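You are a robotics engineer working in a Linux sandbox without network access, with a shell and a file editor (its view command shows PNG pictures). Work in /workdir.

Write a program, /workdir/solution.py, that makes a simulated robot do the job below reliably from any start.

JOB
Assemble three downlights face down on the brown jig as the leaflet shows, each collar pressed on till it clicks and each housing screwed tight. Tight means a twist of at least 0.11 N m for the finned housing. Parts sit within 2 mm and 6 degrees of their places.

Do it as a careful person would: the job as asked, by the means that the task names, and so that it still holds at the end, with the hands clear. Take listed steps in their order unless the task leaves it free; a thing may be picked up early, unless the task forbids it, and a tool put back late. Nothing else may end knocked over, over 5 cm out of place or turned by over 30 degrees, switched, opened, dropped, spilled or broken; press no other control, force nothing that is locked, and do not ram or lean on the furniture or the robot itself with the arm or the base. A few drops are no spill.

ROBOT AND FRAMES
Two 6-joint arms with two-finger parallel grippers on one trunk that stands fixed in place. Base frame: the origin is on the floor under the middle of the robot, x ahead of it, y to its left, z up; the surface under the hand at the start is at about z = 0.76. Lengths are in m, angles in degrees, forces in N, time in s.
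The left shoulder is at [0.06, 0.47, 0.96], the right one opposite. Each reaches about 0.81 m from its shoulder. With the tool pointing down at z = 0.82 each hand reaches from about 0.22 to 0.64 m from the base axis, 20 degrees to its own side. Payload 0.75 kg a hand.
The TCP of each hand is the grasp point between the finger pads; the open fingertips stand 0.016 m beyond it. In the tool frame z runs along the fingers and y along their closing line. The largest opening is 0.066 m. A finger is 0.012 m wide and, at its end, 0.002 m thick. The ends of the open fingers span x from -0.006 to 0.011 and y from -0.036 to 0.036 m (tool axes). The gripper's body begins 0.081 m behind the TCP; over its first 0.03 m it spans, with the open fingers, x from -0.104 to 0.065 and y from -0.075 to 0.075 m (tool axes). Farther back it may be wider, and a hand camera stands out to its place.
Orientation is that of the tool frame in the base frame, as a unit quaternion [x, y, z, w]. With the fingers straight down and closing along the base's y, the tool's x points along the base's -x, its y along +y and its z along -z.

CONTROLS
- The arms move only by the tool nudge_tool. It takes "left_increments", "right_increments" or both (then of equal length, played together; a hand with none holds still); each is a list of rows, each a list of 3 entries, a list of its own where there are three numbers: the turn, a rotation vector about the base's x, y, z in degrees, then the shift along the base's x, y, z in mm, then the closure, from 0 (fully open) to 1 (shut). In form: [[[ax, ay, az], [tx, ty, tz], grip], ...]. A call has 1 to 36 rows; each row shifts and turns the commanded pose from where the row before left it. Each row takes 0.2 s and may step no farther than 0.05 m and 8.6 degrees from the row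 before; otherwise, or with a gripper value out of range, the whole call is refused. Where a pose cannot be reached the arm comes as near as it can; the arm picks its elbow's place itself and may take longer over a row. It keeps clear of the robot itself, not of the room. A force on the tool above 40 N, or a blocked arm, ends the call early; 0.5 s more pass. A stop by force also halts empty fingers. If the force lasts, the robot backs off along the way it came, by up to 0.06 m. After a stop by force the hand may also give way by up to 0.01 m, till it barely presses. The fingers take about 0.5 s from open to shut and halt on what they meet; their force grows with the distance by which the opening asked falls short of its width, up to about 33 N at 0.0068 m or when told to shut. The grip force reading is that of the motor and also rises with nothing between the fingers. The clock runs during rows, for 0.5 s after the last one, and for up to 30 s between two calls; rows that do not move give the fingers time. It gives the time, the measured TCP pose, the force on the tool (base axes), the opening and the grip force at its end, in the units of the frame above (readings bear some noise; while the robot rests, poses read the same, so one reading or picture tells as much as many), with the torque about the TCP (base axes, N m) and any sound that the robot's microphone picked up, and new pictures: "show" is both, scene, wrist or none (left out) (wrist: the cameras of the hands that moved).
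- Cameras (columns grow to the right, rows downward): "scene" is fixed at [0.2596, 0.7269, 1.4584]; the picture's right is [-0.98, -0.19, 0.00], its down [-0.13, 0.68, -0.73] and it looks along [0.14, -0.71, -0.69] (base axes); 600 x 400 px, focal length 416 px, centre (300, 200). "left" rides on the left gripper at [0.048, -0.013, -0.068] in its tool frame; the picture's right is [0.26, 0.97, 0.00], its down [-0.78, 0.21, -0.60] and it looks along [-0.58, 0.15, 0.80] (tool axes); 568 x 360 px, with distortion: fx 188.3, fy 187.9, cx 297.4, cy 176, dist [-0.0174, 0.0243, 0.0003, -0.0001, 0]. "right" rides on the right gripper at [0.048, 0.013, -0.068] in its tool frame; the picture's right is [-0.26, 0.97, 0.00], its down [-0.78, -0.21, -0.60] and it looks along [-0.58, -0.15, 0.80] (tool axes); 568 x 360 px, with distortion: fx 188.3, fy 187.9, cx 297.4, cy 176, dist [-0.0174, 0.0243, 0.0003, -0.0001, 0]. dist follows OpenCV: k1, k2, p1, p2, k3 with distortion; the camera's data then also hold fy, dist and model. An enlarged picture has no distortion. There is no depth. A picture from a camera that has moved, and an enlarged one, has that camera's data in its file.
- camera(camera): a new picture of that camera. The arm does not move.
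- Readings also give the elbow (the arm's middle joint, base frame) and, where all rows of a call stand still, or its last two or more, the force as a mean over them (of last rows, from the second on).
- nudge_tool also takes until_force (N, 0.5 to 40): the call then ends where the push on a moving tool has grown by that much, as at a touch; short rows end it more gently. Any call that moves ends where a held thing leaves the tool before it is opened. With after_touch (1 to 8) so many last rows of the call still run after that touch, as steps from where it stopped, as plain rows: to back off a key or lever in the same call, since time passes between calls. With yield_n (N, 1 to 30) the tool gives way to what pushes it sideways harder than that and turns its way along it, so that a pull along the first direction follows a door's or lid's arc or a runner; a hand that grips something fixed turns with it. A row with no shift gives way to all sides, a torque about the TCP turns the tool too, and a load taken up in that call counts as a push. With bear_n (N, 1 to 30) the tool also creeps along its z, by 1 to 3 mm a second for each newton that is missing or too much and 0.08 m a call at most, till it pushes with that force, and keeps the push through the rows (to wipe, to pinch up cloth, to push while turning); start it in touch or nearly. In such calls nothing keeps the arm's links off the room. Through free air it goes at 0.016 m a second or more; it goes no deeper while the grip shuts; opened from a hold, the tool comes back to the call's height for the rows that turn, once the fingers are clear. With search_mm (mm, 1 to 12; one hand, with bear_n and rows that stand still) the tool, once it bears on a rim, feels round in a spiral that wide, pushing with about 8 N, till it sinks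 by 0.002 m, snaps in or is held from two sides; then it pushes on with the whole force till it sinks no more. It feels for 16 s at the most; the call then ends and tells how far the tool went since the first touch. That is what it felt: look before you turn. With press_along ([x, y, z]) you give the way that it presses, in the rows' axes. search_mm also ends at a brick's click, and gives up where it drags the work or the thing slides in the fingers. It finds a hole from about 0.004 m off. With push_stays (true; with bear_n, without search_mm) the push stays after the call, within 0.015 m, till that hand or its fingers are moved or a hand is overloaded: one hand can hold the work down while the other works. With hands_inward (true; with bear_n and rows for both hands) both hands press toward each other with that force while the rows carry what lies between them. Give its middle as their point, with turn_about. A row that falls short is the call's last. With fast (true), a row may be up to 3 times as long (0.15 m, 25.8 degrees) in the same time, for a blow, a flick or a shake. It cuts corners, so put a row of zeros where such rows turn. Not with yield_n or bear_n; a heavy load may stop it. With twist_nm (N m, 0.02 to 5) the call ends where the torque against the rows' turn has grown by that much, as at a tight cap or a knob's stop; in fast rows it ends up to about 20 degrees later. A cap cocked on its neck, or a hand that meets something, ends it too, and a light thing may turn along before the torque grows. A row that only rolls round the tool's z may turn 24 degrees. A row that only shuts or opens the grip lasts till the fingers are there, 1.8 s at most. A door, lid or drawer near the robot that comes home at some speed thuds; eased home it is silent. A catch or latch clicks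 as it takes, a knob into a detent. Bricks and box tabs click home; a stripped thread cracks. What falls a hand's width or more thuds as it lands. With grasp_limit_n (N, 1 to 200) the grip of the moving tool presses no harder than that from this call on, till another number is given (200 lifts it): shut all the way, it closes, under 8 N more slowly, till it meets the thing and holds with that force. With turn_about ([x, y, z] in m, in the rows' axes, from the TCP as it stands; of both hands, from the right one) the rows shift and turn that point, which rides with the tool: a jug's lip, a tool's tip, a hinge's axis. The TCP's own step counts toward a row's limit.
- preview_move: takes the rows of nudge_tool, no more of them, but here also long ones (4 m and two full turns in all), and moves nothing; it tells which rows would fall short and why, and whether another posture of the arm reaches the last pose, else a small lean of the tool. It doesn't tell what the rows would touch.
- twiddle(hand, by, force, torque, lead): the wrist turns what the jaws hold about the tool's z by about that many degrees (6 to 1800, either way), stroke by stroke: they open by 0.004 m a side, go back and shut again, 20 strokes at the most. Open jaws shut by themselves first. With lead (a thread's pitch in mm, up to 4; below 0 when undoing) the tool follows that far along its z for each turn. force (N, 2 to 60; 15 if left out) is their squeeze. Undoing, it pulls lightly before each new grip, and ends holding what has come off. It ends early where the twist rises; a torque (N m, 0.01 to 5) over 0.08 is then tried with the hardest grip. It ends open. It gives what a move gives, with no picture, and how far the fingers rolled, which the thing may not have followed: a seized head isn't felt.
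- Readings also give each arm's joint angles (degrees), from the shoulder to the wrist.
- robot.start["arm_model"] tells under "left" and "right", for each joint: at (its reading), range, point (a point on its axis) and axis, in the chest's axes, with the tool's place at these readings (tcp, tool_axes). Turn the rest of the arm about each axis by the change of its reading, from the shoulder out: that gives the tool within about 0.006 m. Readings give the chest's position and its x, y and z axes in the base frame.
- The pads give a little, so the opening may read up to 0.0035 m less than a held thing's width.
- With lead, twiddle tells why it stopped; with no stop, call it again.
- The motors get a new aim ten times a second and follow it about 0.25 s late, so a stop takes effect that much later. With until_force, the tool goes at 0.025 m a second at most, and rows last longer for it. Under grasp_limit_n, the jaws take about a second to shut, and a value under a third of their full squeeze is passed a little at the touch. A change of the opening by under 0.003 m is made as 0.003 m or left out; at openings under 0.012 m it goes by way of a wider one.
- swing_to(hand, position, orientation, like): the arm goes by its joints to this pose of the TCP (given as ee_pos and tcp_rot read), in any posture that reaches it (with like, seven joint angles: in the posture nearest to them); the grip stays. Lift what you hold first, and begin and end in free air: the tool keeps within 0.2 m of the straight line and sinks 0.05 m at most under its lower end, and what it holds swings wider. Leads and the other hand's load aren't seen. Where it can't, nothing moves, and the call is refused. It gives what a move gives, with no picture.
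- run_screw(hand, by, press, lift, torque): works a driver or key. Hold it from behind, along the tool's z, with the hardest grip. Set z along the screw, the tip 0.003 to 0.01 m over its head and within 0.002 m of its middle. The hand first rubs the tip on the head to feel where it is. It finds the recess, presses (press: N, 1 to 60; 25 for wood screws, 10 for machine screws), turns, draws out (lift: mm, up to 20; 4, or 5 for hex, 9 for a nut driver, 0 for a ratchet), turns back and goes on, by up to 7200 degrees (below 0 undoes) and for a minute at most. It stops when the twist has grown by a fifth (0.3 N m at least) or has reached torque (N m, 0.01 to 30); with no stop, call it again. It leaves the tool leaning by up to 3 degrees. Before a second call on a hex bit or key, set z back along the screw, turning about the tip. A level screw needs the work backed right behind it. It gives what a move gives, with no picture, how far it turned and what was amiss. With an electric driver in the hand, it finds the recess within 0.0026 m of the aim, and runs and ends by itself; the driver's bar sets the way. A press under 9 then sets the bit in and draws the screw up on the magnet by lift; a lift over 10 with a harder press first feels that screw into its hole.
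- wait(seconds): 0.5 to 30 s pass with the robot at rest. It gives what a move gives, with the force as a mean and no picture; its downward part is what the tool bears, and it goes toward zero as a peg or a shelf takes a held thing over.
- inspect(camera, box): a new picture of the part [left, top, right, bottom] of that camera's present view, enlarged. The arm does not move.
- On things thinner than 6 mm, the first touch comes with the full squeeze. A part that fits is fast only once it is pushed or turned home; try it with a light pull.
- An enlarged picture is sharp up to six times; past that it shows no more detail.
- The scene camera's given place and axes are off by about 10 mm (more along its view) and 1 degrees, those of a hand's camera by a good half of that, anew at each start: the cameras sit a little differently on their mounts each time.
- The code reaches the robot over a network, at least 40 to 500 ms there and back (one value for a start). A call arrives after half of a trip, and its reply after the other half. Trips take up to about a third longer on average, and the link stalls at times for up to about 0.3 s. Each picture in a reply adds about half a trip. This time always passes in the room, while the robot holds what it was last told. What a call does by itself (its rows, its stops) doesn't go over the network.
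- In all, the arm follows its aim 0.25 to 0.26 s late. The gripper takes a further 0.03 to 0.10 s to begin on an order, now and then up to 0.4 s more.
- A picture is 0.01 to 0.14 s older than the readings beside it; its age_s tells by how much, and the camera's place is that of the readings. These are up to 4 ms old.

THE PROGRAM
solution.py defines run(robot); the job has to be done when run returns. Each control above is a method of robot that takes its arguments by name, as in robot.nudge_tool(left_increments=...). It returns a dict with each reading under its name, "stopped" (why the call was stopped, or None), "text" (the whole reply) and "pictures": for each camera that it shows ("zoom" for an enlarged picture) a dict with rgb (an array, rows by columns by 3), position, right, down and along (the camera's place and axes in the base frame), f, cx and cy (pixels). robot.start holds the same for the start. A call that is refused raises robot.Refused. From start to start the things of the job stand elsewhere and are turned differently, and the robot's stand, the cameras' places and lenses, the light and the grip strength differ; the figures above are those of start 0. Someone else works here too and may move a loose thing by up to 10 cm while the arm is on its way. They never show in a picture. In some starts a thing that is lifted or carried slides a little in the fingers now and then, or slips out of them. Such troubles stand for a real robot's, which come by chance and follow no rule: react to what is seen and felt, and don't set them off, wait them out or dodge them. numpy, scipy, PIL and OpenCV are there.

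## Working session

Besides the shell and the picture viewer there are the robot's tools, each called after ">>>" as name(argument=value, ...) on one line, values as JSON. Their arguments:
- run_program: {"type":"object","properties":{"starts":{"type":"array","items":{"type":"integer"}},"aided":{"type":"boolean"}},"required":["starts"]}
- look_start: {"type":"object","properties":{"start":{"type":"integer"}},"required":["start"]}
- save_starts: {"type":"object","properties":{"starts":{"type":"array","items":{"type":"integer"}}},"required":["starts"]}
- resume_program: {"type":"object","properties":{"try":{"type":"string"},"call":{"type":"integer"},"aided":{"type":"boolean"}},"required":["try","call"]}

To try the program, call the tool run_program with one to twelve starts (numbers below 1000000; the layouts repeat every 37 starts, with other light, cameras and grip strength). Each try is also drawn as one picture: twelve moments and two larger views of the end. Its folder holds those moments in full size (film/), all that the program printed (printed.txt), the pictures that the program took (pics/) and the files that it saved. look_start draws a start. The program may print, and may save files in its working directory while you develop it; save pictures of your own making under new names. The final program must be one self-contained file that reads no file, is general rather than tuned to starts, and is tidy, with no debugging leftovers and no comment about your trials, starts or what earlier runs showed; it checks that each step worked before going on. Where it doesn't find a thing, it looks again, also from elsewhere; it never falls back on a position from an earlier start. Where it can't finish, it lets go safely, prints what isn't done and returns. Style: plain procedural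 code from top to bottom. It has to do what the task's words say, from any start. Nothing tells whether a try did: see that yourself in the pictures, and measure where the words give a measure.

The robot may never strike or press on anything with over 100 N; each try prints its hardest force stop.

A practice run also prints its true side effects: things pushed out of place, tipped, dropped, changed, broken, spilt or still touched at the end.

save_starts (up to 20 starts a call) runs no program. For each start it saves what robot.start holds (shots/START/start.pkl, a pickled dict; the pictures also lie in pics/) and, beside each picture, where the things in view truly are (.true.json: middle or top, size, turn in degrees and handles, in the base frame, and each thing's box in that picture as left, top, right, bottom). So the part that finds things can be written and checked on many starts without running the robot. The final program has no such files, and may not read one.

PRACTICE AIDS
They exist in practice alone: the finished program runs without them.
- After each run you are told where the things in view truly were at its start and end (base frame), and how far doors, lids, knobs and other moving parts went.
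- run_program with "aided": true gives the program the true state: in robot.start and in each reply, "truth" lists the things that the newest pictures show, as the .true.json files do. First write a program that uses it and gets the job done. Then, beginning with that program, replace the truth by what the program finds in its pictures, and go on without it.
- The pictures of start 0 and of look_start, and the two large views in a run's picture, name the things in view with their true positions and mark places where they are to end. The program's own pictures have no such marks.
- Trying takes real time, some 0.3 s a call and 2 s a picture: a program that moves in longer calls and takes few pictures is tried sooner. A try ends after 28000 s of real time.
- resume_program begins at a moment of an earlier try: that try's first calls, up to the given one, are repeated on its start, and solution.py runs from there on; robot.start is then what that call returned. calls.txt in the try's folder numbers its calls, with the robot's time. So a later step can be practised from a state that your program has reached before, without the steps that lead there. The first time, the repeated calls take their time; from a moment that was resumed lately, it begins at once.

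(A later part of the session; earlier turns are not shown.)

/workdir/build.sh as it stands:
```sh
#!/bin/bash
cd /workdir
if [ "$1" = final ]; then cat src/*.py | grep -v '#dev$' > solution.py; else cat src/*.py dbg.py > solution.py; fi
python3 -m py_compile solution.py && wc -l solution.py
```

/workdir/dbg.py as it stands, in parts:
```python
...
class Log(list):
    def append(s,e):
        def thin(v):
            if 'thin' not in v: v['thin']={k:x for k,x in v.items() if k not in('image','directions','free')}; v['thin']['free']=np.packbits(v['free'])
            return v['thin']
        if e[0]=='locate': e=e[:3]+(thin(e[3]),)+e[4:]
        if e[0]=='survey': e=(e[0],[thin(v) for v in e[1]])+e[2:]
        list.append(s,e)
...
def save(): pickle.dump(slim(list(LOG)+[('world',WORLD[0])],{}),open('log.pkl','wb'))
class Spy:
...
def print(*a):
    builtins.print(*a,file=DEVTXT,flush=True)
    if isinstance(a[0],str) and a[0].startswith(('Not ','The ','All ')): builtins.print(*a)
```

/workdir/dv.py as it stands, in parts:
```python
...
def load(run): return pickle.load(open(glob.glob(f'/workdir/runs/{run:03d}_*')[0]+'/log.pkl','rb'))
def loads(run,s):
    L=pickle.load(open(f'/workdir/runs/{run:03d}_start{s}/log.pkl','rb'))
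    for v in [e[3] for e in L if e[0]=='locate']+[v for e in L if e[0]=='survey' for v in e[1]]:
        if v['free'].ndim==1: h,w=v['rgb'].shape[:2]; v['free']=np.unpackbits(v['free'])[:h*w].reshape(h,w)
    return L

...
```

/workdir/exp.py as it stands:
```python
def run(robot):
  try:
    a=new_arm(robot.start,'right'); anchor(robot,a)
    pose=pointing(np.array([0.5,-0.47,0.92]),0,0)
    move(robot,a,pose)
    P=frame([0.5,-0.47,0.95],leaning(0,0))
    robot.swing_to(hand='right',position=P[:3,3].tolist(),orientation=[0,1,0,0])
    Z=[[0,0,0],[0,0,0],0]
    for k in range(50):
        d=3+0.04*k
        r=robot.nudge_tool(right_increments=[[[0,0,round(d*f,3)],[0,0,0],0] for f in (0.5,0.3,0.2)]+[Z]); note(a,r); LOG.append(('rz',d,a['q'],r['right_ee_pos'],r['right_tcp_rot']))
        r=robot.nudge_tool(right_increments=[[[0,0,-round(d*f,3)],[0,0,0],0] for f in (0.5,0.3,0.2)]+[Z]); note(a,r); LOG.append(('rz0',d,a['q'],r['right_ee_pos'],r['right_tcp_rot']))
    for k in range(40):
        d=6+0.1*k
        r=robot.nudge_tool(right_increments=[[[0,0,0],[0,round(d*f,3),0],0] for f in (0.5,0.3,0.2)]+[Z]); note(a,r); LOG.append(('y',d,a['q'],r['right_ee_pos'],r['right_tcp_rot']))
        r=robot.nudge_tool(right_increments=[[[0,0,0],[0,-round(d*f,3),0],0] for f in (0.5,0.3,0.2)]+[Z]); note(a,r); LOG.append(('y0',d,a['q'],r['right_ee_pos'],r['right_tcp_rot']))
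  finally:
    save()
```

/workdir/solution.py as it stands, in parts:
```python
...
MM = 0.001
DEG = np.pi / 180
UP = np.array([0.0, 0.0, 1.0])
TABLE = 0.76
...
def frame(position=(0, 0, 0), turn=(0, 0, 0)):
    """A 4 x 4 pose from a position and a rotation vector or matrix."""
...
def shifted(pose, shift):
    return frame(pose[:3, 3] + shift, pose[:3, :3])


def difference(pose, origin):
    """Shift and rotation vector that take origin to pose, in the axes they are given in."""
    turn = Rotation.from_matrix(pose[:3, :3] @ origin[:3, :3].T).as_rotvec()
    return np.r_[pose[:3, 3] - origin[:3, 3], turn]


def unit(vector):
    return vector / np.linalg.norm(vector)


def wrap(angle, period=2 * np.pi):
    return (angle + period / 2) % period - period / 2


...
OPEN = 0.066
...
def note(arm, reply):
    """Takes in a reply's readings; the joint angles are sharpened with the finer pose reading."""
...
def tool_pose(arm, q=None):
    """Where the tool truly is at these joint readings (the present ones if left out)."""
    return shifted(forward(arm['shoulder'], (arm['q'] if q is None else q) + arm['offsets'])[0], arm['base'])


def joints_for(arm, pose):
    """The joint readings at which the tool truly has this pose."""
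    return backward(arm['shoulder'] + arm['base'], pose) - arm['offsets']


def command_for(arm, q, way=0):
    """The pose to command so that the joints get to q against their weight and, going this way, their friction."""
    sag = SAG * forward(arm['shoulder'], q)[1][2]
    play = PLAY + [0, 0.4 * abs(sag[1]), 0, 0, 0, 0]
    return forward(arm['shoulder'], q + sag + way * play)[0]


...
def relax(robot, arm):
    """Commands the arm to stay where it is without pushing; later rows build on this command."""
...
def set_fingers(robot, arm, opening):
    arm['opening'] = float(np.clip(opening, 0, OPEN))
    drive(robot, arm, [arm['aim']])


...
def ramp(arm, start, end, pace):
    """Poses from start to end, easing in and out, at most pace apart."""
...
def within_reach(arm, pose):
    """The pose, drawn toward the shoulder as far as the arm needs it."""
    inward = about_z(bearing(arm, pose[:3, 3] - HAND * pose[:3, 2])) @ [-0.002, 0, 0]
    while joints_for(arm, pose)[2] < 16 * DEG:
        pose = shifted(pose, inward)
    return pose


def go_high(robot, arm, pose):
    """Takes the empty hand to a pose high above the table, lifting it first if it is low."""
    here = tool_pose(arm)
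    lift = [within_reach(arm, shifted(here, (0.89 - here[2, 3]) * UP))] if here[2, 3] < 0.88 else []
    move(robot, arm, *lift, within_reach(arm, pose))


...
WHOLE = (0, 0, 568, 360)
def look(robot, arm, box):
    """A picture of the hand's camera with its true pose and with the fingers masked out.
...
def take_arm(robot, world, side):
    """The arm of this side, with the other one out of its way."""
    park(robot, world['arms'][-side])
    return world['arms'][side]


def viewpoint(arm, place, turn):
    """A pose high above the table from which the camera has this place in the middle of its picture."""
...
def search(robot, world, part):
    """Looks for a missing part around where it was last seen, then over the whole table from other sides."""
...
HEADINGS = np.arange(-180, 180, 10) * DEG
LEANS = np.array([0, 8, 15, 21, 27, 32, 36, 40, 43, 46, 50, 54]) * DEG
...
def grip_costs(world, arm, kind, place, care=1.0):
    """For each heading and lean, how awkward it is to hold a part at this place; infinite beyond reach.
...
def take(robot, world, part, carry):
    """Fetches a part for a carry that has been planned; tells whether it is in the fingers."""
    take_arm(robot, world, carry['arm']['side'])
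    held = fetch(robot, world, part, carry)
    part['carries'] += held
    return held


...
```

```bash
cd /workdir; cat > mkres.py <<'E'
"""mkres.py run start exp.py: dev build + the calibration of that try + an experiment"""
import sys,pickle,base64,glob,re,os,numpy as np
run,start,exp=int(sys.argv[1]),sys.argv[2],sys.argv[3]
d=f'runs/{run:03d}_start{start}'
W=[e for e in pickle.load(open(d+'/log.pkl','rb')) if e[0]=='world'][0][1]
found=[np.array([float(x) for x in re.search(r'\[(.*)\]',l)[1].split()]) for l in open(d+'/dev.txt') if l.startswith('found housing')][:3]
for p,f in zip([p for p in W['parts'] if p['kind']=='housing'],found):
    p['pose']=np.eye(4); p['pose'][:3,3]=f; p['station']=None; p['carries']=0; p['guesses']=0
W['poor views']=[]
os.system('./build.sh')
open('solution.py','a').write(f'''
def run(robot):
    import base64
    robot=Spy(robot); world=pickle.loads(base64.b64decode({base64.b64encode(pickle.dumps(W))!r})); WORLD.append(world)
    r=robot.wait(seconds=0.5)
    for arm in world['arms'].values():
        note(arm,r); arm['parked']=False; arm['load']=None; arm['opening']=OPEN; relax(robot,arm)
    try: experiment(robot,world)
    except Exception: print('The trace',__import__('traceback').format_exc())
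    finally: save()
def true_things(robot,name):
    robot.camera(camera='scene')
    T=LAST['truth']; T=T['things'] if isinstance(T,dict) else T
    return [t for t in T if t['name'].startswith(name)]
'''+open(exp).read())
print([l for l in open(d+'/dev.txt') if l.startswith('housing')][0])
E
cat > drop2.py <<'E'
def experiment(robot, world):
    arms=world['arms']; arm=take_arm(robot,world,-1); rng=np.random.default_rng(1); b=arm['base']*[1,1,0]
    H=[p for p in world['parts'] if p['kind']=='housing']
    home=np.array([world['jig'][0,3]-0.06,-0.42+b[1],TABLE])
    H.sort(key=lambda p:np.linalg.norm(p['pose'][:3,3]-home))
    n=0
    for part in H:
      for rep in range(40):
        if part['pose'] is None: break
        costs=grip_costs(world,arm,'housing',part['pose'][:3,3])
        col=(3,2,3,0)[n%4]; ok=np.where(costs[:,col]<8)[0]
        if not len(ok): col=costs.min(0).argmin(); ok=np.where(costs[:,col]<12)[0]
        if not len(ok): break
        h=HEADINGS[rng.choice(ok)]
        carry={'arm':arm,'heading':h,'end heading':h,'lean':LEANS[col],'cost':0,'place':None}
        if not take(robot,world,part,carry): continue
        p0=part['last seen']; pace=(0.03,0.03,0.012)[n%3]; n+=1
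        way=unit((home-p0)*[1,1,0]+rng.normal(0,0.02,3)*[1,1,0])
        here=tool_pose(arm); top=within_reach(arm,shifted(here,0.074*UP))
        poses=ramp(arm,here,top,0.03); k=rng.integers(0,3)
        cross=[shifted(top,way*pace*s) for s in np.cumsum([0.4,1,1,1,1])[:k+3]]
        cmds=[command_for(arm,joints_for(arm,p)) for p in poses+cross]
        rows=[]; w=arm['width']
        for i,c in enumerate(cmds):
            step=difference(c,arm['aim']); arm['aim']=c
            g=1-(w+0.005 if i>=len(poses)+k+1 else arm['opening'])/OPEN
            rows.append([(step[3:]/DEG).tolist(),(step[:3]/MM).tolist(),float(g)])
        r=robot.nudge_tool(right_increments=rows); note(arm,r); arm['load']=None
        arm['opening']=OPEN; relax(robot,arm); set_fingers(robot,arm,OPEN)
        go_high(robot,arm,viewpoint(arm,p0,0)); look(robot,arm,WHOLE)
        T=LAST['truth']; T=T['things'] if isinstance(T,dict) else T
        T=[t for t in T if t['name'].startswith('finned') and all(q['pose'] is None or np.linalg.norm((t['centre']+b-q['pose'][:3,3])[:2])>0.03 for q in H)]
        if not T: print('The DROP lost',pace,round(LEANS[col]/DEG)); break
        t=min(T,key=lambda t:np.linalg.norm((t['centre']+b-p0)[:2]))
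        print('   DROP',pace,'lean',round(LEANS[col]/DEG),'dir',round(wrap(np.arctan2(way[1],way[0])-h)/DEG),'k',k,'tilt',t['tilt'],'moved',round(np.linalg.norm((t['centre']+b-p0)[:2])/MM))
        if t['tilt']<5: part['pose']=frame(np.r_[(t['centre']+b)[:2],TABLE])
        if n>=36: return
E
python3 mkres.py 47 68 drop2.py
```

```text
1625 solution.py
housing [ 0.42 -0.41  0.76] right 0.0 [10. 40.  0.] None t=815.4 call=450 cpu=84
```

>>> resume_program(try="047_start68", call=450, aided=true)

```text
start 68: the program ran to its end; ended at 1474 s after 400 calls; force stops 0; side effects: none; picture: runs/053_start68/film.png
truly, at the start (base frame, m): trim ring middle [0.297, 0.186, 0.766], turned -158.0 degrees; small bowl middle [0.331, 0.398, 0.773], turned -43.0 degrees; led module middle [0.561, 0.021, 0.765], turned 51.0 degrees; trim ring middle [0.414, 0.209, 0.766], turned -106.0 degrees; small bowl middle [0.381, 0.321, 0.773], turned -173.0 degrees; spot lens middle [0.25, -0.066, 0.765], turned 168.0 degrees; led module middle [0.257, -0.457, 0.765], turned -18.0 degrees; trim ring middle [0.533, 0.174, 0.766], turned -70.0 degrees; led module middle [0.295, -0.319, 0.765], turned -153.0 degrees; small collar middle [0.267, -0.212, 0.771], turned 163.0 degrees; finned housing middle [0.27, -0.529, 0.791], turned 14.0 degrees; small collar middle [0.349, -0.141, 0.771], turned 72.0 degrees; finned housing middle [0.405, -0.42, 0.791], turned 92.0 degrees; small collar middle [0.686, -0.321, 0.771], turned -43.0 degrees; finned housing middle [0.494, -0.508, 0.791], turned 34.0 degrees; downlight leaflet middle [0.704, 0.069, 0.893], turned -87.0 degrees
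truly, at the end (base frame, m): trim ring middle [0.471, -0.125, 0.778], turned 90.0 degrees; small bowl middle [0.47, -0.125, 0.788], turned -114.0 degrees; led module middle [0.471, -0.01, 0.817], turned 41.0 degrees; trim ring middle [0.471, -0.24, 0.778], turned -90.0 degrees; small bowl middle [0.47, -0.24, 0.788], turned 117.0 degrees; spot lens middle [0.47, -0.125, 0.804], turned 147.0 degrees; trim ring middle [0.471, -0.01, 0.778], turned -90.0 degrees; small bowl middle [0.47, -0.01, 0.788], turned -76.0 degrees; led module middle [0.471, -0.125, 0.817], turned -142.0 degrees; small collar middle [0.47, -0.125, 0.805], turned 151.0 degrees; finned housing middle [0.27, -0.529, 0.791], turned 14.0 degrees; small collar middle [0.47, -0.24, 0.805], turned 52.0 degrees; finned housing middle [0.379, -0.423, 0.791], turned 95.0 degrees; small collar middle [0.47, -0.01, 0.805], turned 0.0 degrees; finned housing middle [0.494, -0.508, 0.791], turned 34.0 degrees; wide downlight housing middle [0.659, 0.472, 0.777], turned -90.0 degrees
```

```bash
cd /workdir; d=$(ls -d runs/* | tail -1); echo $d; grep -E 'DROP|trace|slipped' $d/dev.txt | cut -c1-100
```

```text
runs/053_start68
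   DROP 0.03 lean 21 dir 9 k 1 tilt 0 moved 30
   DROP 0.03 lean 15 dir -101 k 0 tilt 0 moved 8
   DROP 0.012 lean 21 dir 164 k 1 tilt 0 moved 13
   DROP 0.03 lean 0 dir 158 k 0 tilt 0 moved 12
   DROP 0.03 lean 21 dir 143 k 0 tilt 0 moved 12
   DROP 0.012 lean 15 dir 178 k 2 tilt 0 moved 30
   DROP 0.03 lean 21 dir 164 k 2 tilt 0 moved 69
   DROP 0.03 lean 0 dir -6 k 0 tilt 0 moved 4
   DROP 0.012 lean 21 dir 17 k 2 tilt 0 moved 20
   DROP 0.03 lean 15 dir 24 k 1 tilt 0 moved 45
   DROP 0.03 lean 21 dir -128 k 2 tilt 0 moved 57
   DROP 0.012 lean 0 dir 47 k 1 tilt 0 moved 14
   DROP 0.03 lean 21 dir 24 k 2 tilt 0 moved 60
   DROP 0.03 lean 15 dir 170 k 2 tilt 0 moved 64
   DROP 0.012 lean 21 dir -116 k 2 tilt 0 moved 28
   DROP 0.03 lean 0 dir -120 k 0 tilt 0 moved 14
   DROP 0.03 lean 21 dir 32 k 0 tilt 0 moved 13
   DROP 0.012 lean 15 dir -8 k 2 tilt 0 moved 29
   DROP 0.03 lean 21 dir -99 k 1 tilt 0 moved 46
   DROP 0.03 lean 0 dir 172 k 2 tilt 0 moved 65
   DROP 0.012 lean 21 dir -15 k 0 tilt 0 moved 4
   DROP 0.03 lean 15 dir 11 k 0 tilt 0 moved 9
   DROP 0.03 lean 21 dir -2 k 0 tilt 0 moved 10
   DROP 0.012 lean 0 dir 69 k 0 tilt 0 moved 6
   DROP 0.03 lean 21 dir -56 k 1 tilt 0 moved 38
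   DROP 0.03 lean 15 dir 124 k 1 tilt 0 moved 45
   DROP 0.012 lean 21 dir -89 k 1 tilt 0 moved 16
   DROP 0.03 lean 0 dir -86 k 0 tilt 0 moved 8
   DROP 0.03 lean 21 dir -35 k 2 tilt 0 moved 63
   DROP 0.012 lean 15 dir -68 k 1 tilt 0 moved 21
   DROP 0.03 lean 21 dir -135 k 2 tilt 0 moved 69
   DROP 0.03 lean 0 dir 162 k 1 tilt 0 moved 34
   DROP 0.012 lean 21 dir 88 k 0 tilt 0 moved 9
   DROP 0.03 lean 15 dir -42 k 2 tilt 0 moved 68
   DROP 0.03 lean 21 dir -151 k 2 tilt 0 moved 70
   DROP 0.012 lean 0 dir 63 k 1 tilt 0 moved 12
```

```bash
cd /workdir; cat > solution.py <<'E'
import numpy as np
def show(r):
    T=r.get('truth') or []
    T=T['things'] if isinstance(T,dict) else T
    print(r.get('clock'),r.get('left_ee_pos'),r.get('left_width'),r.get('stopped'),[(t['centre'],t['tilt']) for t in T if t['name'].startswith('finned') and t['centre'][0]<0.5])
def run(robot):
    g=1-0.0427/0.066
    rows=[[[0,0,0],[0,0,z],g] for z in (14,28,28,17,6)]+[[[0,0,1.5*k],[24*k,6*k,0],g] for k in (0.4,1,1,1,0.6,0.2,0)]
    show(robot.nudge_tool(left_increments=rows,show='scene'))
    show(robot.camera(camera='scene'))
E
```

```text
(no output)
```

>>> resume_program(try="049_start1006", call=588, aided=true)

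```text
start 1006: the program ran to its end; ended at 1279 s after 2 calls; force stops 0; side effects: dl housing1 is still touched; picture: runs/054_start1006/film.png
truly, at the start (base frame, m): trim ring middle [0.342, -0.021, 0.766], turned 5.0 degrees; small bowl middle [0.394, 0.167, 0.773], turned -147.0 degrees; led module middle [0.665, -0.147, 0.765], turned 160.0 degrees; trim ring middle [0.437, 0.272, 0.766], turned 123.0 degrees; small bowl middle [0.522, 0.375, 0.773], turned 40.0 degrees; led module middle [0.409, 0.066, 0.765], turned 129.0 degrees; trim ring middle [0.569, 0.208, 0.766], turned -68.0 degrees; small bowl middle [0.422, 0.436, 0.773], turned -61.0 degrees; spot lens middle [0.375, -0.196, 0.765], turned -61.0 degrees; led module middle [0.436, -0.047, 0.765], turned -85.0 degrees; small collar middle [0.397, -0.256, 0.771], turned 127.0 degrees; finned housing middle [0.333, -0.483, 0.791], turned -130.0 degrees; small collar middle [0.508, -0.456, 0.771], turned -97.0 degrees; finned housing middle [0.522, -0.364, 0.791], turned 11.0 degrees; small collar middle [0.618, -0.286, 0.771], turned 98.0 degrees; finned housing middle [0.719, -0.218, 0.791], turned 91.0 degrees
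truly, at the end (base frame, m): trim ring middle [0.52, -0.19, 0.778], turned 90.0 degrees; small bowl middle [0.52, -0.19, 0.788], turned 160.0 degrees; led module middle [0.519, 0.04, 0.817], turned 177.0 degrees; trim ring middle [0.52, -0.075, 0.778], turned 91.0 degrees; small bowl middle [0.52, 0.04, 0.788], turned 5.0 degrees; trim ring middle [0.521, 0.04, 0.778], turned -90.0 degrees; led module middle [0.521, -0.189, 0.817], turned -65.0 degrees; small collar middle [0.52, -0.19, 0.805], turned 128.0 degrees; finned housing middle [0.409, 0.015, 0.877], turned -65.0 degrees; small collar middle [0.52, 0.04, 0.805], turned -20.0 degrees; finned housing middle [0.52, -0.075, 0.806], turned -138.0 degrees; finned housing middle [0.719, -0.218, 0.791], turned 91.0 degrees; downlight leaflet middle [0.742, 0.104, 0.893], turned -92.0 degrees
1278.2 [0.4078, 0.0156, 0.9026] 0.0524 None [([0.408, 0.016, 0.876], 0)]
None None None None [([0.409, 0.015, 0.877], 0)]
```

```bash
cd /workdir; cp old/final_b.py solution.py; python3 - <<'E'
import pickle,numpy as np,glob
np.set_printoptions(precision=1,suppress=True,linewidth=200)
for d in sorted(glob.glob('runs/03[3-9]_*')+glob.glob('runs/04[1247]_*')):
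    try: txt=open(d+'/dev.txt').read()
    except: continue
    if 'LOST' not in txt and 'lost at' not in txt: continue
    L=pickle.load(open(d+'/log.pkl','rb'))
    for i,e in enumerate(L):
        if e[0]=='follow' and e[5] and e[6] and e[7]=='travel':
            def hs(rng):
                for j in rng:
                    if L[j][0]=='truth':
                        T=L[j][1]; T=T['things'] if isinstance(T,dict) else T
                        return [(t['centre'],t['yaw'],t['tilt']) for t in T if t['name'].startswith('finned')]
            a=hs(range(i,0,-1)); b=hs(range(i,len(L)))
            print(d,e[1],e[6]); print('  ',[x for x in a if x not in b],'->',[x for x in b if x not in a])
E
```

```text
runs/039_start37 left housing
   [([0.305, 0.017, 0.791], -68.0, 0)] -> [([0.309, 0.018, 0.791], -73.0, 0)]
runs/039_start41 right housing
   [([0.29, -0.513, 0.791], -105.0, 0)] -> [([0.291, -0.511, 0.791], -111.0, 0)]
runs/047_start31 right housing
   [([0.405, -0.42, 0.791], 92.0, 0)] -> [([0.404, -0.422, 0.791], 89.0, 0)]
```

```bash
cd /workdir && cmp solution.py old/final_b.py && echo same && wc -l solution.py && ls && ls src && cat build.sh
```

```text
same
1547 solution.py
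E32.pkl
__pycache__
arms26.pkl
ba1.pkl
ba1.py
ba2.py
ba3.py
build.sh
cal15.py
cases.pkl
dbg.py
devlib.py
drop1.py
drop2.py
dv.py
e_touch.py
exp.py
f1.py
k1.py
k10.py
k11.py
k12.py
k13.py
k14.py
k15.py
k15a.txt
k15b.txt
k16.py
k16_0.pkl
k16_1.pkl
k2.py
k3.py
k4.py
k5.py
k6.py
k7.py
k8.py
k9.py
kin.py
lv.py
m1.py
m2.py
m3.py
m4.py
m5.py
m6.py
m7.py
m8.py
mkres.py
montage.py
mv1.py
old
p1.py
p2.py
p3.py
p4.py
pics
press.pkl
q1.py
q10.py
q2.py
q3.py
q4.py
q5.py
q6.py
q7.py
q8.py
q9.py
r1.py
r2.py
r3.py
r4.py
r5.py
r6.py
r7.py
r8.py
rep1.py
res8.pkl
rings.pkl
runs
s1.py
s10.py
s11.py
s12.py
s13.py
s14.py
s2.py
s3.py
s4.py
s5.py
s6.py
s7.py
s8.py
s9.py
seg.py
seqs.pkl
shots
solution.py
src
st.py
start0
t1.py
t10.py
t2.py
t3.py
t4.py
t5.py
t6.py
t7.py
t8.py
t9.py
tv.py
v
world10.pkl
world11.pkl
world13.pkl
world14.pkl
world16.pkl
world19.pkl
world4.pkl
world8.pkl
world9.pkl
a_geometry.py
b_shapes.py
c_vision.py
d_arm.py
e_calibration.py
f_survey.py
g_plan.py
h_handle.py
i_run.py
#!/bin/bash
cd /workdir
if [ "$1" = final ]; then cat src/*.py | grep -v '#dev$' > solution.py; else cat src/*.py dbg.py > solution.py; fi
python3 -m py_compile solution.py && wc -l solution.py
```

```bash
cd /workdir && sed -n 1,420p solution.py
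```

```text
"""Assembles three downlights on their jig with two arms and their wrist cameras."""
import cv2
import numpy as np
from scipy.optimize import least_squares
from scipy.spatial.transform import Rotation

MM = 0.001
DEG = np.pi / 180
UP = np.array([0.0, 0.0, 1.0])
TABLE = 0.76
AHEAD = np.array([0.48, 0.0, TABLE])  # the middle of the hands' common reach, where a search begins


# ---------------------------------------------------------------- frames and kinematics

UPPER_ARM, FOREARM, HAND = 0.30585, 0.3, 0.1998
FINGERTIP = 0.016
ELBOW_BEND = 11.227


def frame(position=(0, 0, 0), turn=(0, 0, 0)):
    """A 4 x 4 pose from a position and a rotation vector or matrix."""
    pose = np.eye(4)
    turn = np.asarray(turn, float)
    pose[:3, :3] = turn if turn.ndim == 2 else cv2.Rodrigues(turn)[0]
    pose[:3, 3] = position
    return pose


def inverse(pose):
    return frame(-pose[:3, 3] @ pose[:3, :3], pose[:3, :3].T)


def apply(pose, points):
    return points @ pose[:3, :3].T + pose[:3, 3]


def shifted(pose, shift):
    return frame(pose[:3, 3] + shift, pose[:3, :3])


def difference(pose, origin):
    """Shift and rotation vector that take origin to pose, in the axes they are given in."""
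    turn = Rotation.from_matrix(pose[:3, :3] @ origin[:3, :3].T).as_rotvec()
    return np.r_[pose[:3, 3] - origin[:3, 3], turn]


def unit(vector):
    return vector / np.linalg.norm(vector)


def wrap(angle, period=2 * np.pi):
    return (angle + period / 2) % period - period / 2


def heading_of(pose):
    return np.arctan2(pose[1, 0], pose[0, 0])


def levelled(pose):
    return frame(pose[:3, 3], heading_of(pose) * UP)


def about_y(angle):
    c, s = np.cos(angle), np.sin(angle)
    return np.array([[c, 0, s], [0, 1, 0], [-s, 0, c]])


def about_z(angle):
    c, s = np.cos(angle), np.sin(angle)
    return np.array([[c, -s, 0], [s, c, 0], [0, 0, 1]])


def leaning(heading, lean):
    """Tool axes with the fingers down, leaning toward a heading, and a level closing line."""
    return about_z(heading) @ about_y(np.pi - lean)


def forward(shoulder, q):
    """Pose of the TCP and the arm's Jacobian at the joint angles q."""
    base = about_z(q[0])
    upper = base @ about_y(q[1])
    fore = upper @ about_y(q[2])
    rolled = fore @ about_z(q[3])
    hand = rolled @ about_y(q[4]) @ about_z(q[5])
    elbow = shoulder + UPPER_ARM * upper[:, 2]
    wrist = elbow + FOREARM * fore[:, 2]
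    tcp = wrist + HAND * hand[:, 2]
    axes = np.array([UP, base[:, 1], base[:, 1], fore[:, 2], rolled[:, 1], hand[:, 2]])
    levers = tcp - np.array([shoulder, shoulder, elbow, wrist, wrist, wrist])
    return frame(tcp, hand), np.hstack([np.cross(axes, levers), axes]).T


def backward(shoulder, pose):
    """Joint angles for a TCP pose; a pose beyond reach gives a straight elbow."""
    wrist = pose[:3, 3] - HAND * pose[:3, 2] - shoulder
    bend = np.clip((wrist @ wrist - UPPER_ARM ** 2 - FOREARM ** 2) / (2 * UPPER_ARM * FOREARM), -1, 1)
    swing, elbow = np.arctan2(wrist[1], wrist[0]), np.arccos(bend)
    lift = (np.arctan2(np.hypot(wrist[0], wrist[1]), wrist[2])
            - np.arctan2(FOREARM * np.sin(elbow), UPPER_ARM + FOREARM * bend))
    m = (about_z(swing) @ about_y(lift + elbow)).T @ pose[:3, :3]
    return np.array([swing, lift, elbow, np.arctan2(m[1, 2], m[0, 2]),
                     np.arccos(np.clip(m[2, 2], -1, 1)), np.arctan2(m[2, 1], -m[2, 0])])


# ---------------------------------------------------------------- what the things look like

CELL = 0.2 * MM


def circle(radius, height, x=0.0, y=0.0, count=72):
    """Points and tangents of a level circle; sizes in mm."""
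    angle = np.arange(count) * 2 * np.pi / count
    c, s = np.cos(angle), np.sin(angle)
    return np.c_[radius * c + x, radius * s + y, np.full(count, height)] * MM, np.c_[-s, c, np.zeros(count)]


def line(start, end, count):
    """Points and tangents of a straight edge, clear of its ends; sizes in mm."""
    start, end = np.array(start) * MM, np.array(end) * MM
    points = start + (end - start) * ((np.arange(count) + 1) / (count + 1))[:, None]
    return points, np.tile(unit(end - start), (count, 1))


def turned(edge, angle):
    return tuple(part @ about_z(angle).T for part in edge)


def make_shape(edges, profile=None):
    """A thing's visible edges and, for a round thing, the solid that its (r, z) profile sweeps."""
    shape = {'points': np.vstack([edge[0] for edge in edges]), 'tangents': np.vstack([edge[1] for edge in edges])}
    if profile:
        solid = np.zeros((350, 250), np.uint8)
        cv2.fillPoly(solid, [np.round(np.array(profile) * MM / CELL).astype(np.int32)], 1)
        shape['solid'] = cv2.erode(solid, np.ones((3, 3)))
        shape['radius'], shape['top'] = np.max(profile, axis=0) * MM
    return shape


def finger_shape(width):
    """The edges that outline both fingers, in the tool frame."""
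    edges = []
    for side in (-1, 1):
        def at(x, y, z):
            return x, side * (width / MM / 2 + y), z
        edges += [line(at(8.1, 1.76, 16), at(14.3, 14.75, -14), 20), line(at(7.5, 0, 16), at(-1.5, 0, 16), 8),
                  line(at(-1.8, 0, 16), at(-12.05, 2.75, -14), 20)]
    return make_shape(edges)


def finger_corners(width, side):
    """Corners of a block that holds one finger, in the tool frame."""
    corners = np.array([(8.2, 0, 16), (8.2, 1.8, 16), (-1.8, 0, 16), (-1.8, 1.8, 16),
                        (21, 5, -44), (21, 28, -44), (-22.5, 5, -44), (-22.5, 28, -44)]) * MM
    return (corners + [0, width / 2, 0]) * [1, side, 1]


JIG_NEAR, JIG_FAR, JIG_END, JIG_TOP, PITCH = -62.25, 52.35, 175.1, 12.0, 115.2
LOWER_EDGE, UPPER_EDGE, BOSS = 0.6, 10.9, (17.1, 17.9)


def jig_shape(eye, outline=False):
    """The jig's edges, or only its outline, as an eye at this place in the jig's frame sees them."""
    corners = [(JIG_NEAR, -JIG_END), (JIG_NEAR, JIG_END), (JIG_FAR, JIG_END), (JIG_FAR, -JIG_END)]
    beyond = [JIG_NEAR - eye[0] / MM, eye[1] / MM - JIG_END, eye[0] / MM - JIG_FAR, -JIG_END - eye[1] / MM]
    edges = [] if outline else [circle(*BOSS, y=k * PITCH, count=36) for k in (-1, 0, 1)]
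    for k, count in enumerate((70, 24, 70, 24)):
        heights = [UPPER_EDGE] if beyond[k] < 25 else [LOWER_EDGE] if outline else [LOWER_EDGE, UPPER_EDGE]
        edges += [line((*corners[k], height), (*corners[(k + 1) % 4], height), count) for height in heights]
    return make_shape(edges)


PINS = [(x, y) for x in (-7.75, 7.75) for y in (-40.6, 40.6)]
PIN_TOP = 24.9

LEAFLET_HALF, LEAFLET_SLOPE, LEAFLET_TOP = 210, 56.5 * DEG, 265
LEAFLET_SHAPE = make_shape([line((0, -LEAFLET_HALF, 1.3), (0, LEAFLET_HALF, 1.3), 40)] + [
    line((0, y, 1.3), (150 * np.cos(LEAFLET_SLOPE), y, 1.3 + 150 * np.sin(LEAFLET_SLOPE)), 30)
    for y in (-LEAFLET_HALF, LEAFLET_HALF)])

EAR = ([line((x, -4, z), (x, 4, z), 3) for x, z in ((30.9, 8.7), (35.1, 10.3), (39, 10.3), (43.9, 8.7))]
       + [line((31, y, 8.7), (44, y, 8.7), 6) for y in (-4, 4)])
EARS = EAR + [turned(edge, np.pi) for edge in EAR]
FIN = [line((13, -1.15, 62.3), (26.3, -1.15, 62.3), 4), line((13, 1.15, 62.3), (26.3, 1.15, 62.3), 4),
       line((26.85, -1.5, 62.3), (26.85, 1.5, 62.3), 2)]
FINS = [turned(edge, k * np.pi / 8) for k in range(16) for edge in FIN]
SHAPES = {
    'jig': make_shape([circle(*BOSS)] + [circle(1.2, PIN_TOP, x, y, 12) for x, y in PINS]
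                      + [circle(3, JIG_TOP, x, y, 12) for x, y in PINS], [(0, 12), (18, 12), BOSS, (0, BOSS[1])]),
    'ring': make_shape([circle(35.1, 3), circle(24.35, 13.1), circle(23.35, 12.9), circle(19.9, 3)] + EARS,
                       [(20, 0), (35.1, 0), (35.1, 3), (24.35, 3), (24.35, 13), (23.35, 13), (23.35, 3), (20, 3)]),
    'bowl': make_shape([circle(10.95, 23.4), circle(15.4, 26), circle(22.15, 1)],
                       [(0, 0), (22.1, 0), (21, 10), (15.4, 20), (15.4, 26), (14.2, 26), (14.2, 23.4), (0, 23.4)]),
    'lens': make_shape([circle(13.57, 8), circle(12.02, 8.15), circle(13.56, 0.66)],
                       [(0, 0), (13.55, 0), (13.55, 8), (0, 8)]),
    'collar': make_shape([circle(4.9, 22.85, count=36), circle(16, 17.9), circle(17.85, 17.9), circle(19, 0.35)],
                         [(0, 0), (19, 0), (17.85, 17.8), (8, 17.8), (6.1, 22.7), (0, 22.7)]),
    'led': make_shape([circle(10, 9.2), circle(15.03, 8.6), circle(15.1, 0.2)], [(0, 0), (15, 0), (15, 8.7), (0, 9)]),
    'housing': make_shape([circle(28.55, 1.9)] + FINS, [(0, 0), (28.5, 0), (26.3, 62), (0, 62)])}

# The leaflet's steps in their order. In mm: the width that the fingers read, the height of their tips on the
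# part, how high over the table the part comes to rest at a station, and how far above that it is still free.
# Then the share of its edges that a picture bears out in plain view, and how much an upright hand counts in seating it.
PARTS = {
    'ring': {'width': 48.6, 'hold': 4.2, 'seat': 12.0, 'free': 13, 'plain': 0.6, 'care': 2},
    'bowl': {'width': 30.7, 'hold': 19.0, 'seat': 14.8, 'free': 12, 'plain': 0.7, 'care': 2},
    'lens': {'width': 25.4, 'hold': 4.2, 'seat': 38.2, 'free': 5, 'plain': 0.72, 'care': 5},
    'collar': {'width': 36.5, 'hold': 6.0, 'seat': 35.0, 'free': 15, 'plain': 0.72, 'care': 2},
    'led': {'width': 28.9, 'hold': 3.3, 'seat': 51.6, 'free': 7, 'plain': 0.72, 'care': 2},
    'housing': {'width': 52.7, 'hold': 42.0, 'seat': 19.0, 'free': 9, 'plain': 0.8, 'care': 2}}
COLLAR_SHOULDER, THREAD, SCREW_TRAVEL = 17.9 * MM, 1.5 * MM, 4 * MM
TWIST = {1: 0.2, -1: 0.45}  # N m at which a stroke ends, screwing down and undoing


# ---------------------------------------------------------------- fitting shapes to pictures

def project(view, points):
    """Pixels and depths of world points."""
    local = (points - view['camera'][:3, 3]) @ view['camera'][:3, :3]
    depth = local[..., 2]
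    return local[..., :2] / np.maximum(depth, 1e-3)[..., None] * view['f'] + view['centre'], depth


def sample(image, pixels):
    """Values of an image at pixels of any shape; zero outside of it."""
    grid = pixels.reshape(-1, pixels.shape[-2], 2).astype(np.float32)
    values = cv2.remap(image, grid, None, cv2.INTER_LINEAR)
    return values.reshape(pixels.shape[:-1] + image.shape[2:])


def smooth(rgb, sigma):
    """The picture on a scale that gives edges in the shade the weight of those in the light."""
    return cv2.GaussianBlur(np.sqrt(rgb.astype(np.float32) + 8), (0, 0), sigma)


def edge_directions(image, faint):
    """Per pixel, cosine and sine of twice the edge normal's angle, fading out on faint edges."""
    dx = cv2.Sobel(image, cv2.CV_32F, 1, 0, scale=0.125)
    dy = cv2.Sobel(image, cv2.CV_32F, 0, 1, scale=0.125)
    xx, yy, xy = (dx * dx).sum(2), (dy * dy).sum(2), (dx * dy).sum(2)
    return np.dstack([xx - yy, 2 * xy]) / (xx + yy + faint ** 2)[..., None]


def edge_normals(view, points, tangents):
    pixels = project(view, points)[0]
    along = project(view, points + 1e-4 * tangents)[0] - pixels
    along /= np.linalg.norm(along, axis=1, keepdims=True) + 1e-12
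    return pixels, np.c_[-along[:, 1], along[:, 0]]


def hidden(points, eye, shape, pose):
    """Which points the solid of a round shape hides from the eye."""
    if 'solid' not in shape:
        return np.zeros(len(points), bool)
    local = inverse(pose)
    points, eye = apply(local, points), apply(local, eye)
    rays = (eye - points) / np.linalg.norm(eye - points, axis=1, keepdims=True)
    length = np.clip((shape['top'] - points[:, 2]) / np.maximum(rays[:, 2], 0.01), 2 * MM, 0.09).max()
    path = points[:, None] + rays[:, None] * np.arange(0.7 * MM, length, 0.7 * MM)[:, None]
    cells = np.stack([np.hypot(path[..., 0], path[..., 1]), path[..., 2]], -1) / CELL
    return sample(shape['solid'], cells).max(1) > 0


def exposed_edges(view, shape, pose, others=()):
    """The edge points of a shape that no solid hides, and their tangents, in the shape's frame."""
    world = apply(pose, shape['points'])
    seen = project(view, world)[1] > 0.02
    for other, place in ((shape, pose), *others):
        seen &= ~hidden(world, view['camera'][:3, 3], other, place)
    return shape['points'][seen], shape['tangents'][seen]


def visible_edges(view, shape, pose, others=()):
    """Those exposed edge points that lie in the free part of the picture."""
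    points, tangents = exposed_edges(view, shape, pose, others)
    seen = sample(view['free'], project(view, apply(pose, points))[0]) > 0 if len(points) else []
    return points[seen], tangents[seen]


def shift_grid(wide, long, step, high=0.0):
    """Shifts on a grid that spans so many mm to either side along x, y and z."""
    axes = [np.arange(-(half // step), half // step + 1) * step for half in (wide, long, high)]
    return np.stack(np.meshgrid(*axes), -1).reshape(-1, 3) * MM


def match(view, shape, pose, shifts, others=()):
    """For each shift of the pose: how well the shape's edges lie along the picture's, and the share in view."""
    points, tangents = exposed_edges(view, shape, pose, others)
    if len(points) < 12:
        return np.zeros((2, len(shifts)))
    some = np.linspace(0, len(points) - 1, min(len(points), 101)).astype(int)
    world = apply(pose, points[some])
    normals = edge_normals(view, world, tangents[some] @ pose[:3, :3].T)[1]
    wanted = np.c_[normals[:, 0] ** 2 - normals[:, 1] ** 2, 2 * normals[:, 0] * normals[:, 1]]
    pixels = project(view, world + shifts[:, None])[0]
    free = sample(view['free'], pixels)
    agreement = ((sample(view['directions'], pixels) * wanted).sum(2) * free).mean(1)
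    return agreement / (0.2 + 0.8 * free.mean(1)), free.mean(1)


def nearest_edges(view, pixels, normals, reach):
    """Distance along each normal to the best edge within reach, and how distinct that edge is."""
    steps = np.arange(-reach - 1.5, reach + 1.75, 0.5)
    tangents = np.c_[normals[:, 1], -normals[:, 0]]
    lines = pixels[:, None] + normals[:, None] * steps[:, None]
    profile = sum(sample(view['image'], lines + side * tangents[:, None]) for side in (-1.5, 0, 1.5)) / 3
    slope = np.linalg.norm(profile[:, 4:] - profile[:, :-4], axis=2)
    usable = cv2.erode(sample(view['free'], lines), np.ones((1, 5)))[:, 3:-3] > 0
    before, here, after = slope[:, :-2], slope[:, 1:-1], slope[:, 2:]
    steps = steps[3:-3]
    peaks = (here >= before) & (here > after) & usable
    merit = peaks * np.sqrt(here) * np.exp(-(steps / reach) ** 2)
    best = np.arange(len(pixels)), merit.argmax(1)
    between = 0.25 * (before - after)[best] / np.minimum((before - 2 * here + after)[best], -1e-6)
    strength = (here * peaks)[best] ** 2
    return steps[best[1]] + np.clip(between, -0.5, 0.5), strength / (strength + 0.45 ** 2)


def refine(view, shape, guess, slack, reaches, others=(), start=None):
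    """Fits a pose to the picture's edges; slack is how far the guess may be off, as shift and turn.

    The fit holds the pose, its covariance, and the share of the shape's visible edges that the
    picture bears out.
    """
    pose = guess if start is None else start
    for reach in reaches:
        points, tangents = visible_edges(view, shape, pose, others)
        if len(points) < 12:
            return {'pose': pose, 'share': 0.0, 'spread': np.diag(slack ** 2)}
        pixels, normals = edge_normals(view, apply(pose, points), tangents @ pose[:3, :3].T)
        gaps, strength = nearest_edges(view, pixels, normals, reach)
        targets = pixels + normals * gaps[:, None]
        for _ in range(3):
            world = apply(pose, points)
            pixels, depth = project(view, world)
            gaps = ((targets - pixels) * normals).sum(1)
            toward = np.c_[normals * view['f'], -((pixels - view['centre']) * normals).sum(1)]
            toward = toward / depth[:, None] @ view['camera'][:3, :3].T
            slopes = np.c_[toward, np.cross(world - pose[:3, 3], toward)]
            weights = strength / (1 + (gaps / (0.25 * reach)) ** 2) / reach ** 2
            spread = np.linalg.inv(slopes.T @ (slopes * weights[:, None]) + np.diag(slack ** -2.0))
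            step = spread @ (slopes.T @ (weights * gaps) - difference(pose, guess) / slack ** 2)
            pose = frame(pose[:3, 3] + step[:3], cv2.Rodrigues(step[3:])[0] @ pose[:3, :3])
    return {'pose': pose, 'share': float(np.mean(strength * (np.abs(gaps) < 1.2))), 'spread': spread}


# ---------------------------------------------------------------- moving the arms

OPEN = 0.066
SAG = np.array([0.0, 2.3, 1.27, 3.1, 2.0, 0.0]) * DEG  # per metre of a joint's lever
PLAY = np.array([0.12, 0.33, 0.33, 0.16, 0.18, 0.15]) * DEG


def stated_camera(picture):
    """The pose that a picture states for its camera."""
    axes = np.transpose([picture['right'], picture['down'], picture['along']])
    return frame(picture['position'], Rotation.from_matrix(axes).as_matrix())


def new_arm(start, name):
    """What is known of an arm: its model, its errors and its latest state."""
    shoulder = np.round(np.add(start['arm_model'][name]['point'][1], start['chest position']), 3)
    arm = {'name': name, 'side': 1 if name == 'left' else -1, 'shoulder': shoulder, 'offsets': np.zeros(6),
           'base': np.zeros(3), 'opening': OPEN, 'load': None, 'parked': False}
    note(arm, start)
    arm['aim'] = tool_pose(arm)
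    arm['mount'] = arm['stated mount'] = inverse(tool_pose(arm)) @ stated_camera(start['pictures'][name])
    return arm


def note(arm, reply):
    """Takes in a reply's readings; the joint angles are sharpened with the finer pose reading."""
    name, flip = arm['name'], -arm['side']
    a = reply[name + '_joint angles']
    q = np.array([flip * a[0], a[1] + ELBOW_BEND, a[3] - ELBOW_BEND, flip * a[4], a[5], flip * a[6]]) * DEG
    pose, jacobian = forward(arm['shoulder'], q)
    read = frame(reply[name + '_ee_pos'], Rotation.from_quat(reply[name + '_tcp_rot']).as_matrix())
    trust = np.repeat([1e4, 1.2e3], 3)
    slopes = jacobian * trust[:, None]
    misfit = difference(read, pose) * trust
    arm['q'] = q + np.linalg.solve(slopes.T @ slopes + 1.6e3 ** 2 * np.eye(6), slopes.T @ misfit)
    arm['width'] = reply[name + '_width']


def tool_pose(arm, q=None):
    """Where the tool truly is at these joint readings (the present ones if left out)."""
    return shifted(forward(arm['shoulder'], (arm['q'] if q is None else q) + arm['offsets'])[0], arm['base'])


def joints_for(arm, pose):
    """The joint readings at which the tool truly has this pose."""
    return backward(arm['shoulder'] + arm['base'], pose) - arm['offsets']


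def command_for(arm, q, way=0):
    """The pose to command so that the joints get to q against their weight and, going this way, their friction."""
    sag = SAG * forward(arm['shoulder'], q)[1][2]
    play = PLAY + [0, 0.4 * abs(sag[1]), 0, 0, 0, 0]
    return forward(arm['shoulder'], q + sag + way * play)[0]


def play(robot, arm, commands, **options):
    """Plays commanded poses, as a rule one to a row, and returns the last reply."""
    rows = []
    for command in commands:
        step = difference(command, arm['aim'])
        pieces = 1 + int(max(np.linalg.norm(step[:3]) / 0.049, np.linalg.norm(step[3:]) / (8.5 * DEG)))
        shift, turn = np.round(step[:3] / MM / pieces, 1), np.round(step[3:] / DEG / pieces, 2)
        arm['aim'] = frame(arm['aim'][:3, 3] + pieces * shift * MM,
                           cv2.Rodrigues(pieces * turn * DEG)[0] @ arm['aim'][:3, :3])
        rows += [[turn.tolist(), shift.tolist(), float(1 - arm['opening'] / OPEN)]] * pieces
    for first in range(0, len(rows), 36):
        reply = robot.nudge_tool(**{arm['name'] + '_increments': rows[first:first + 36]}, **options)
        note(arm, reply)
        if reply['stopped']:
            break
    return reply


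def relax(robot, arm):
```

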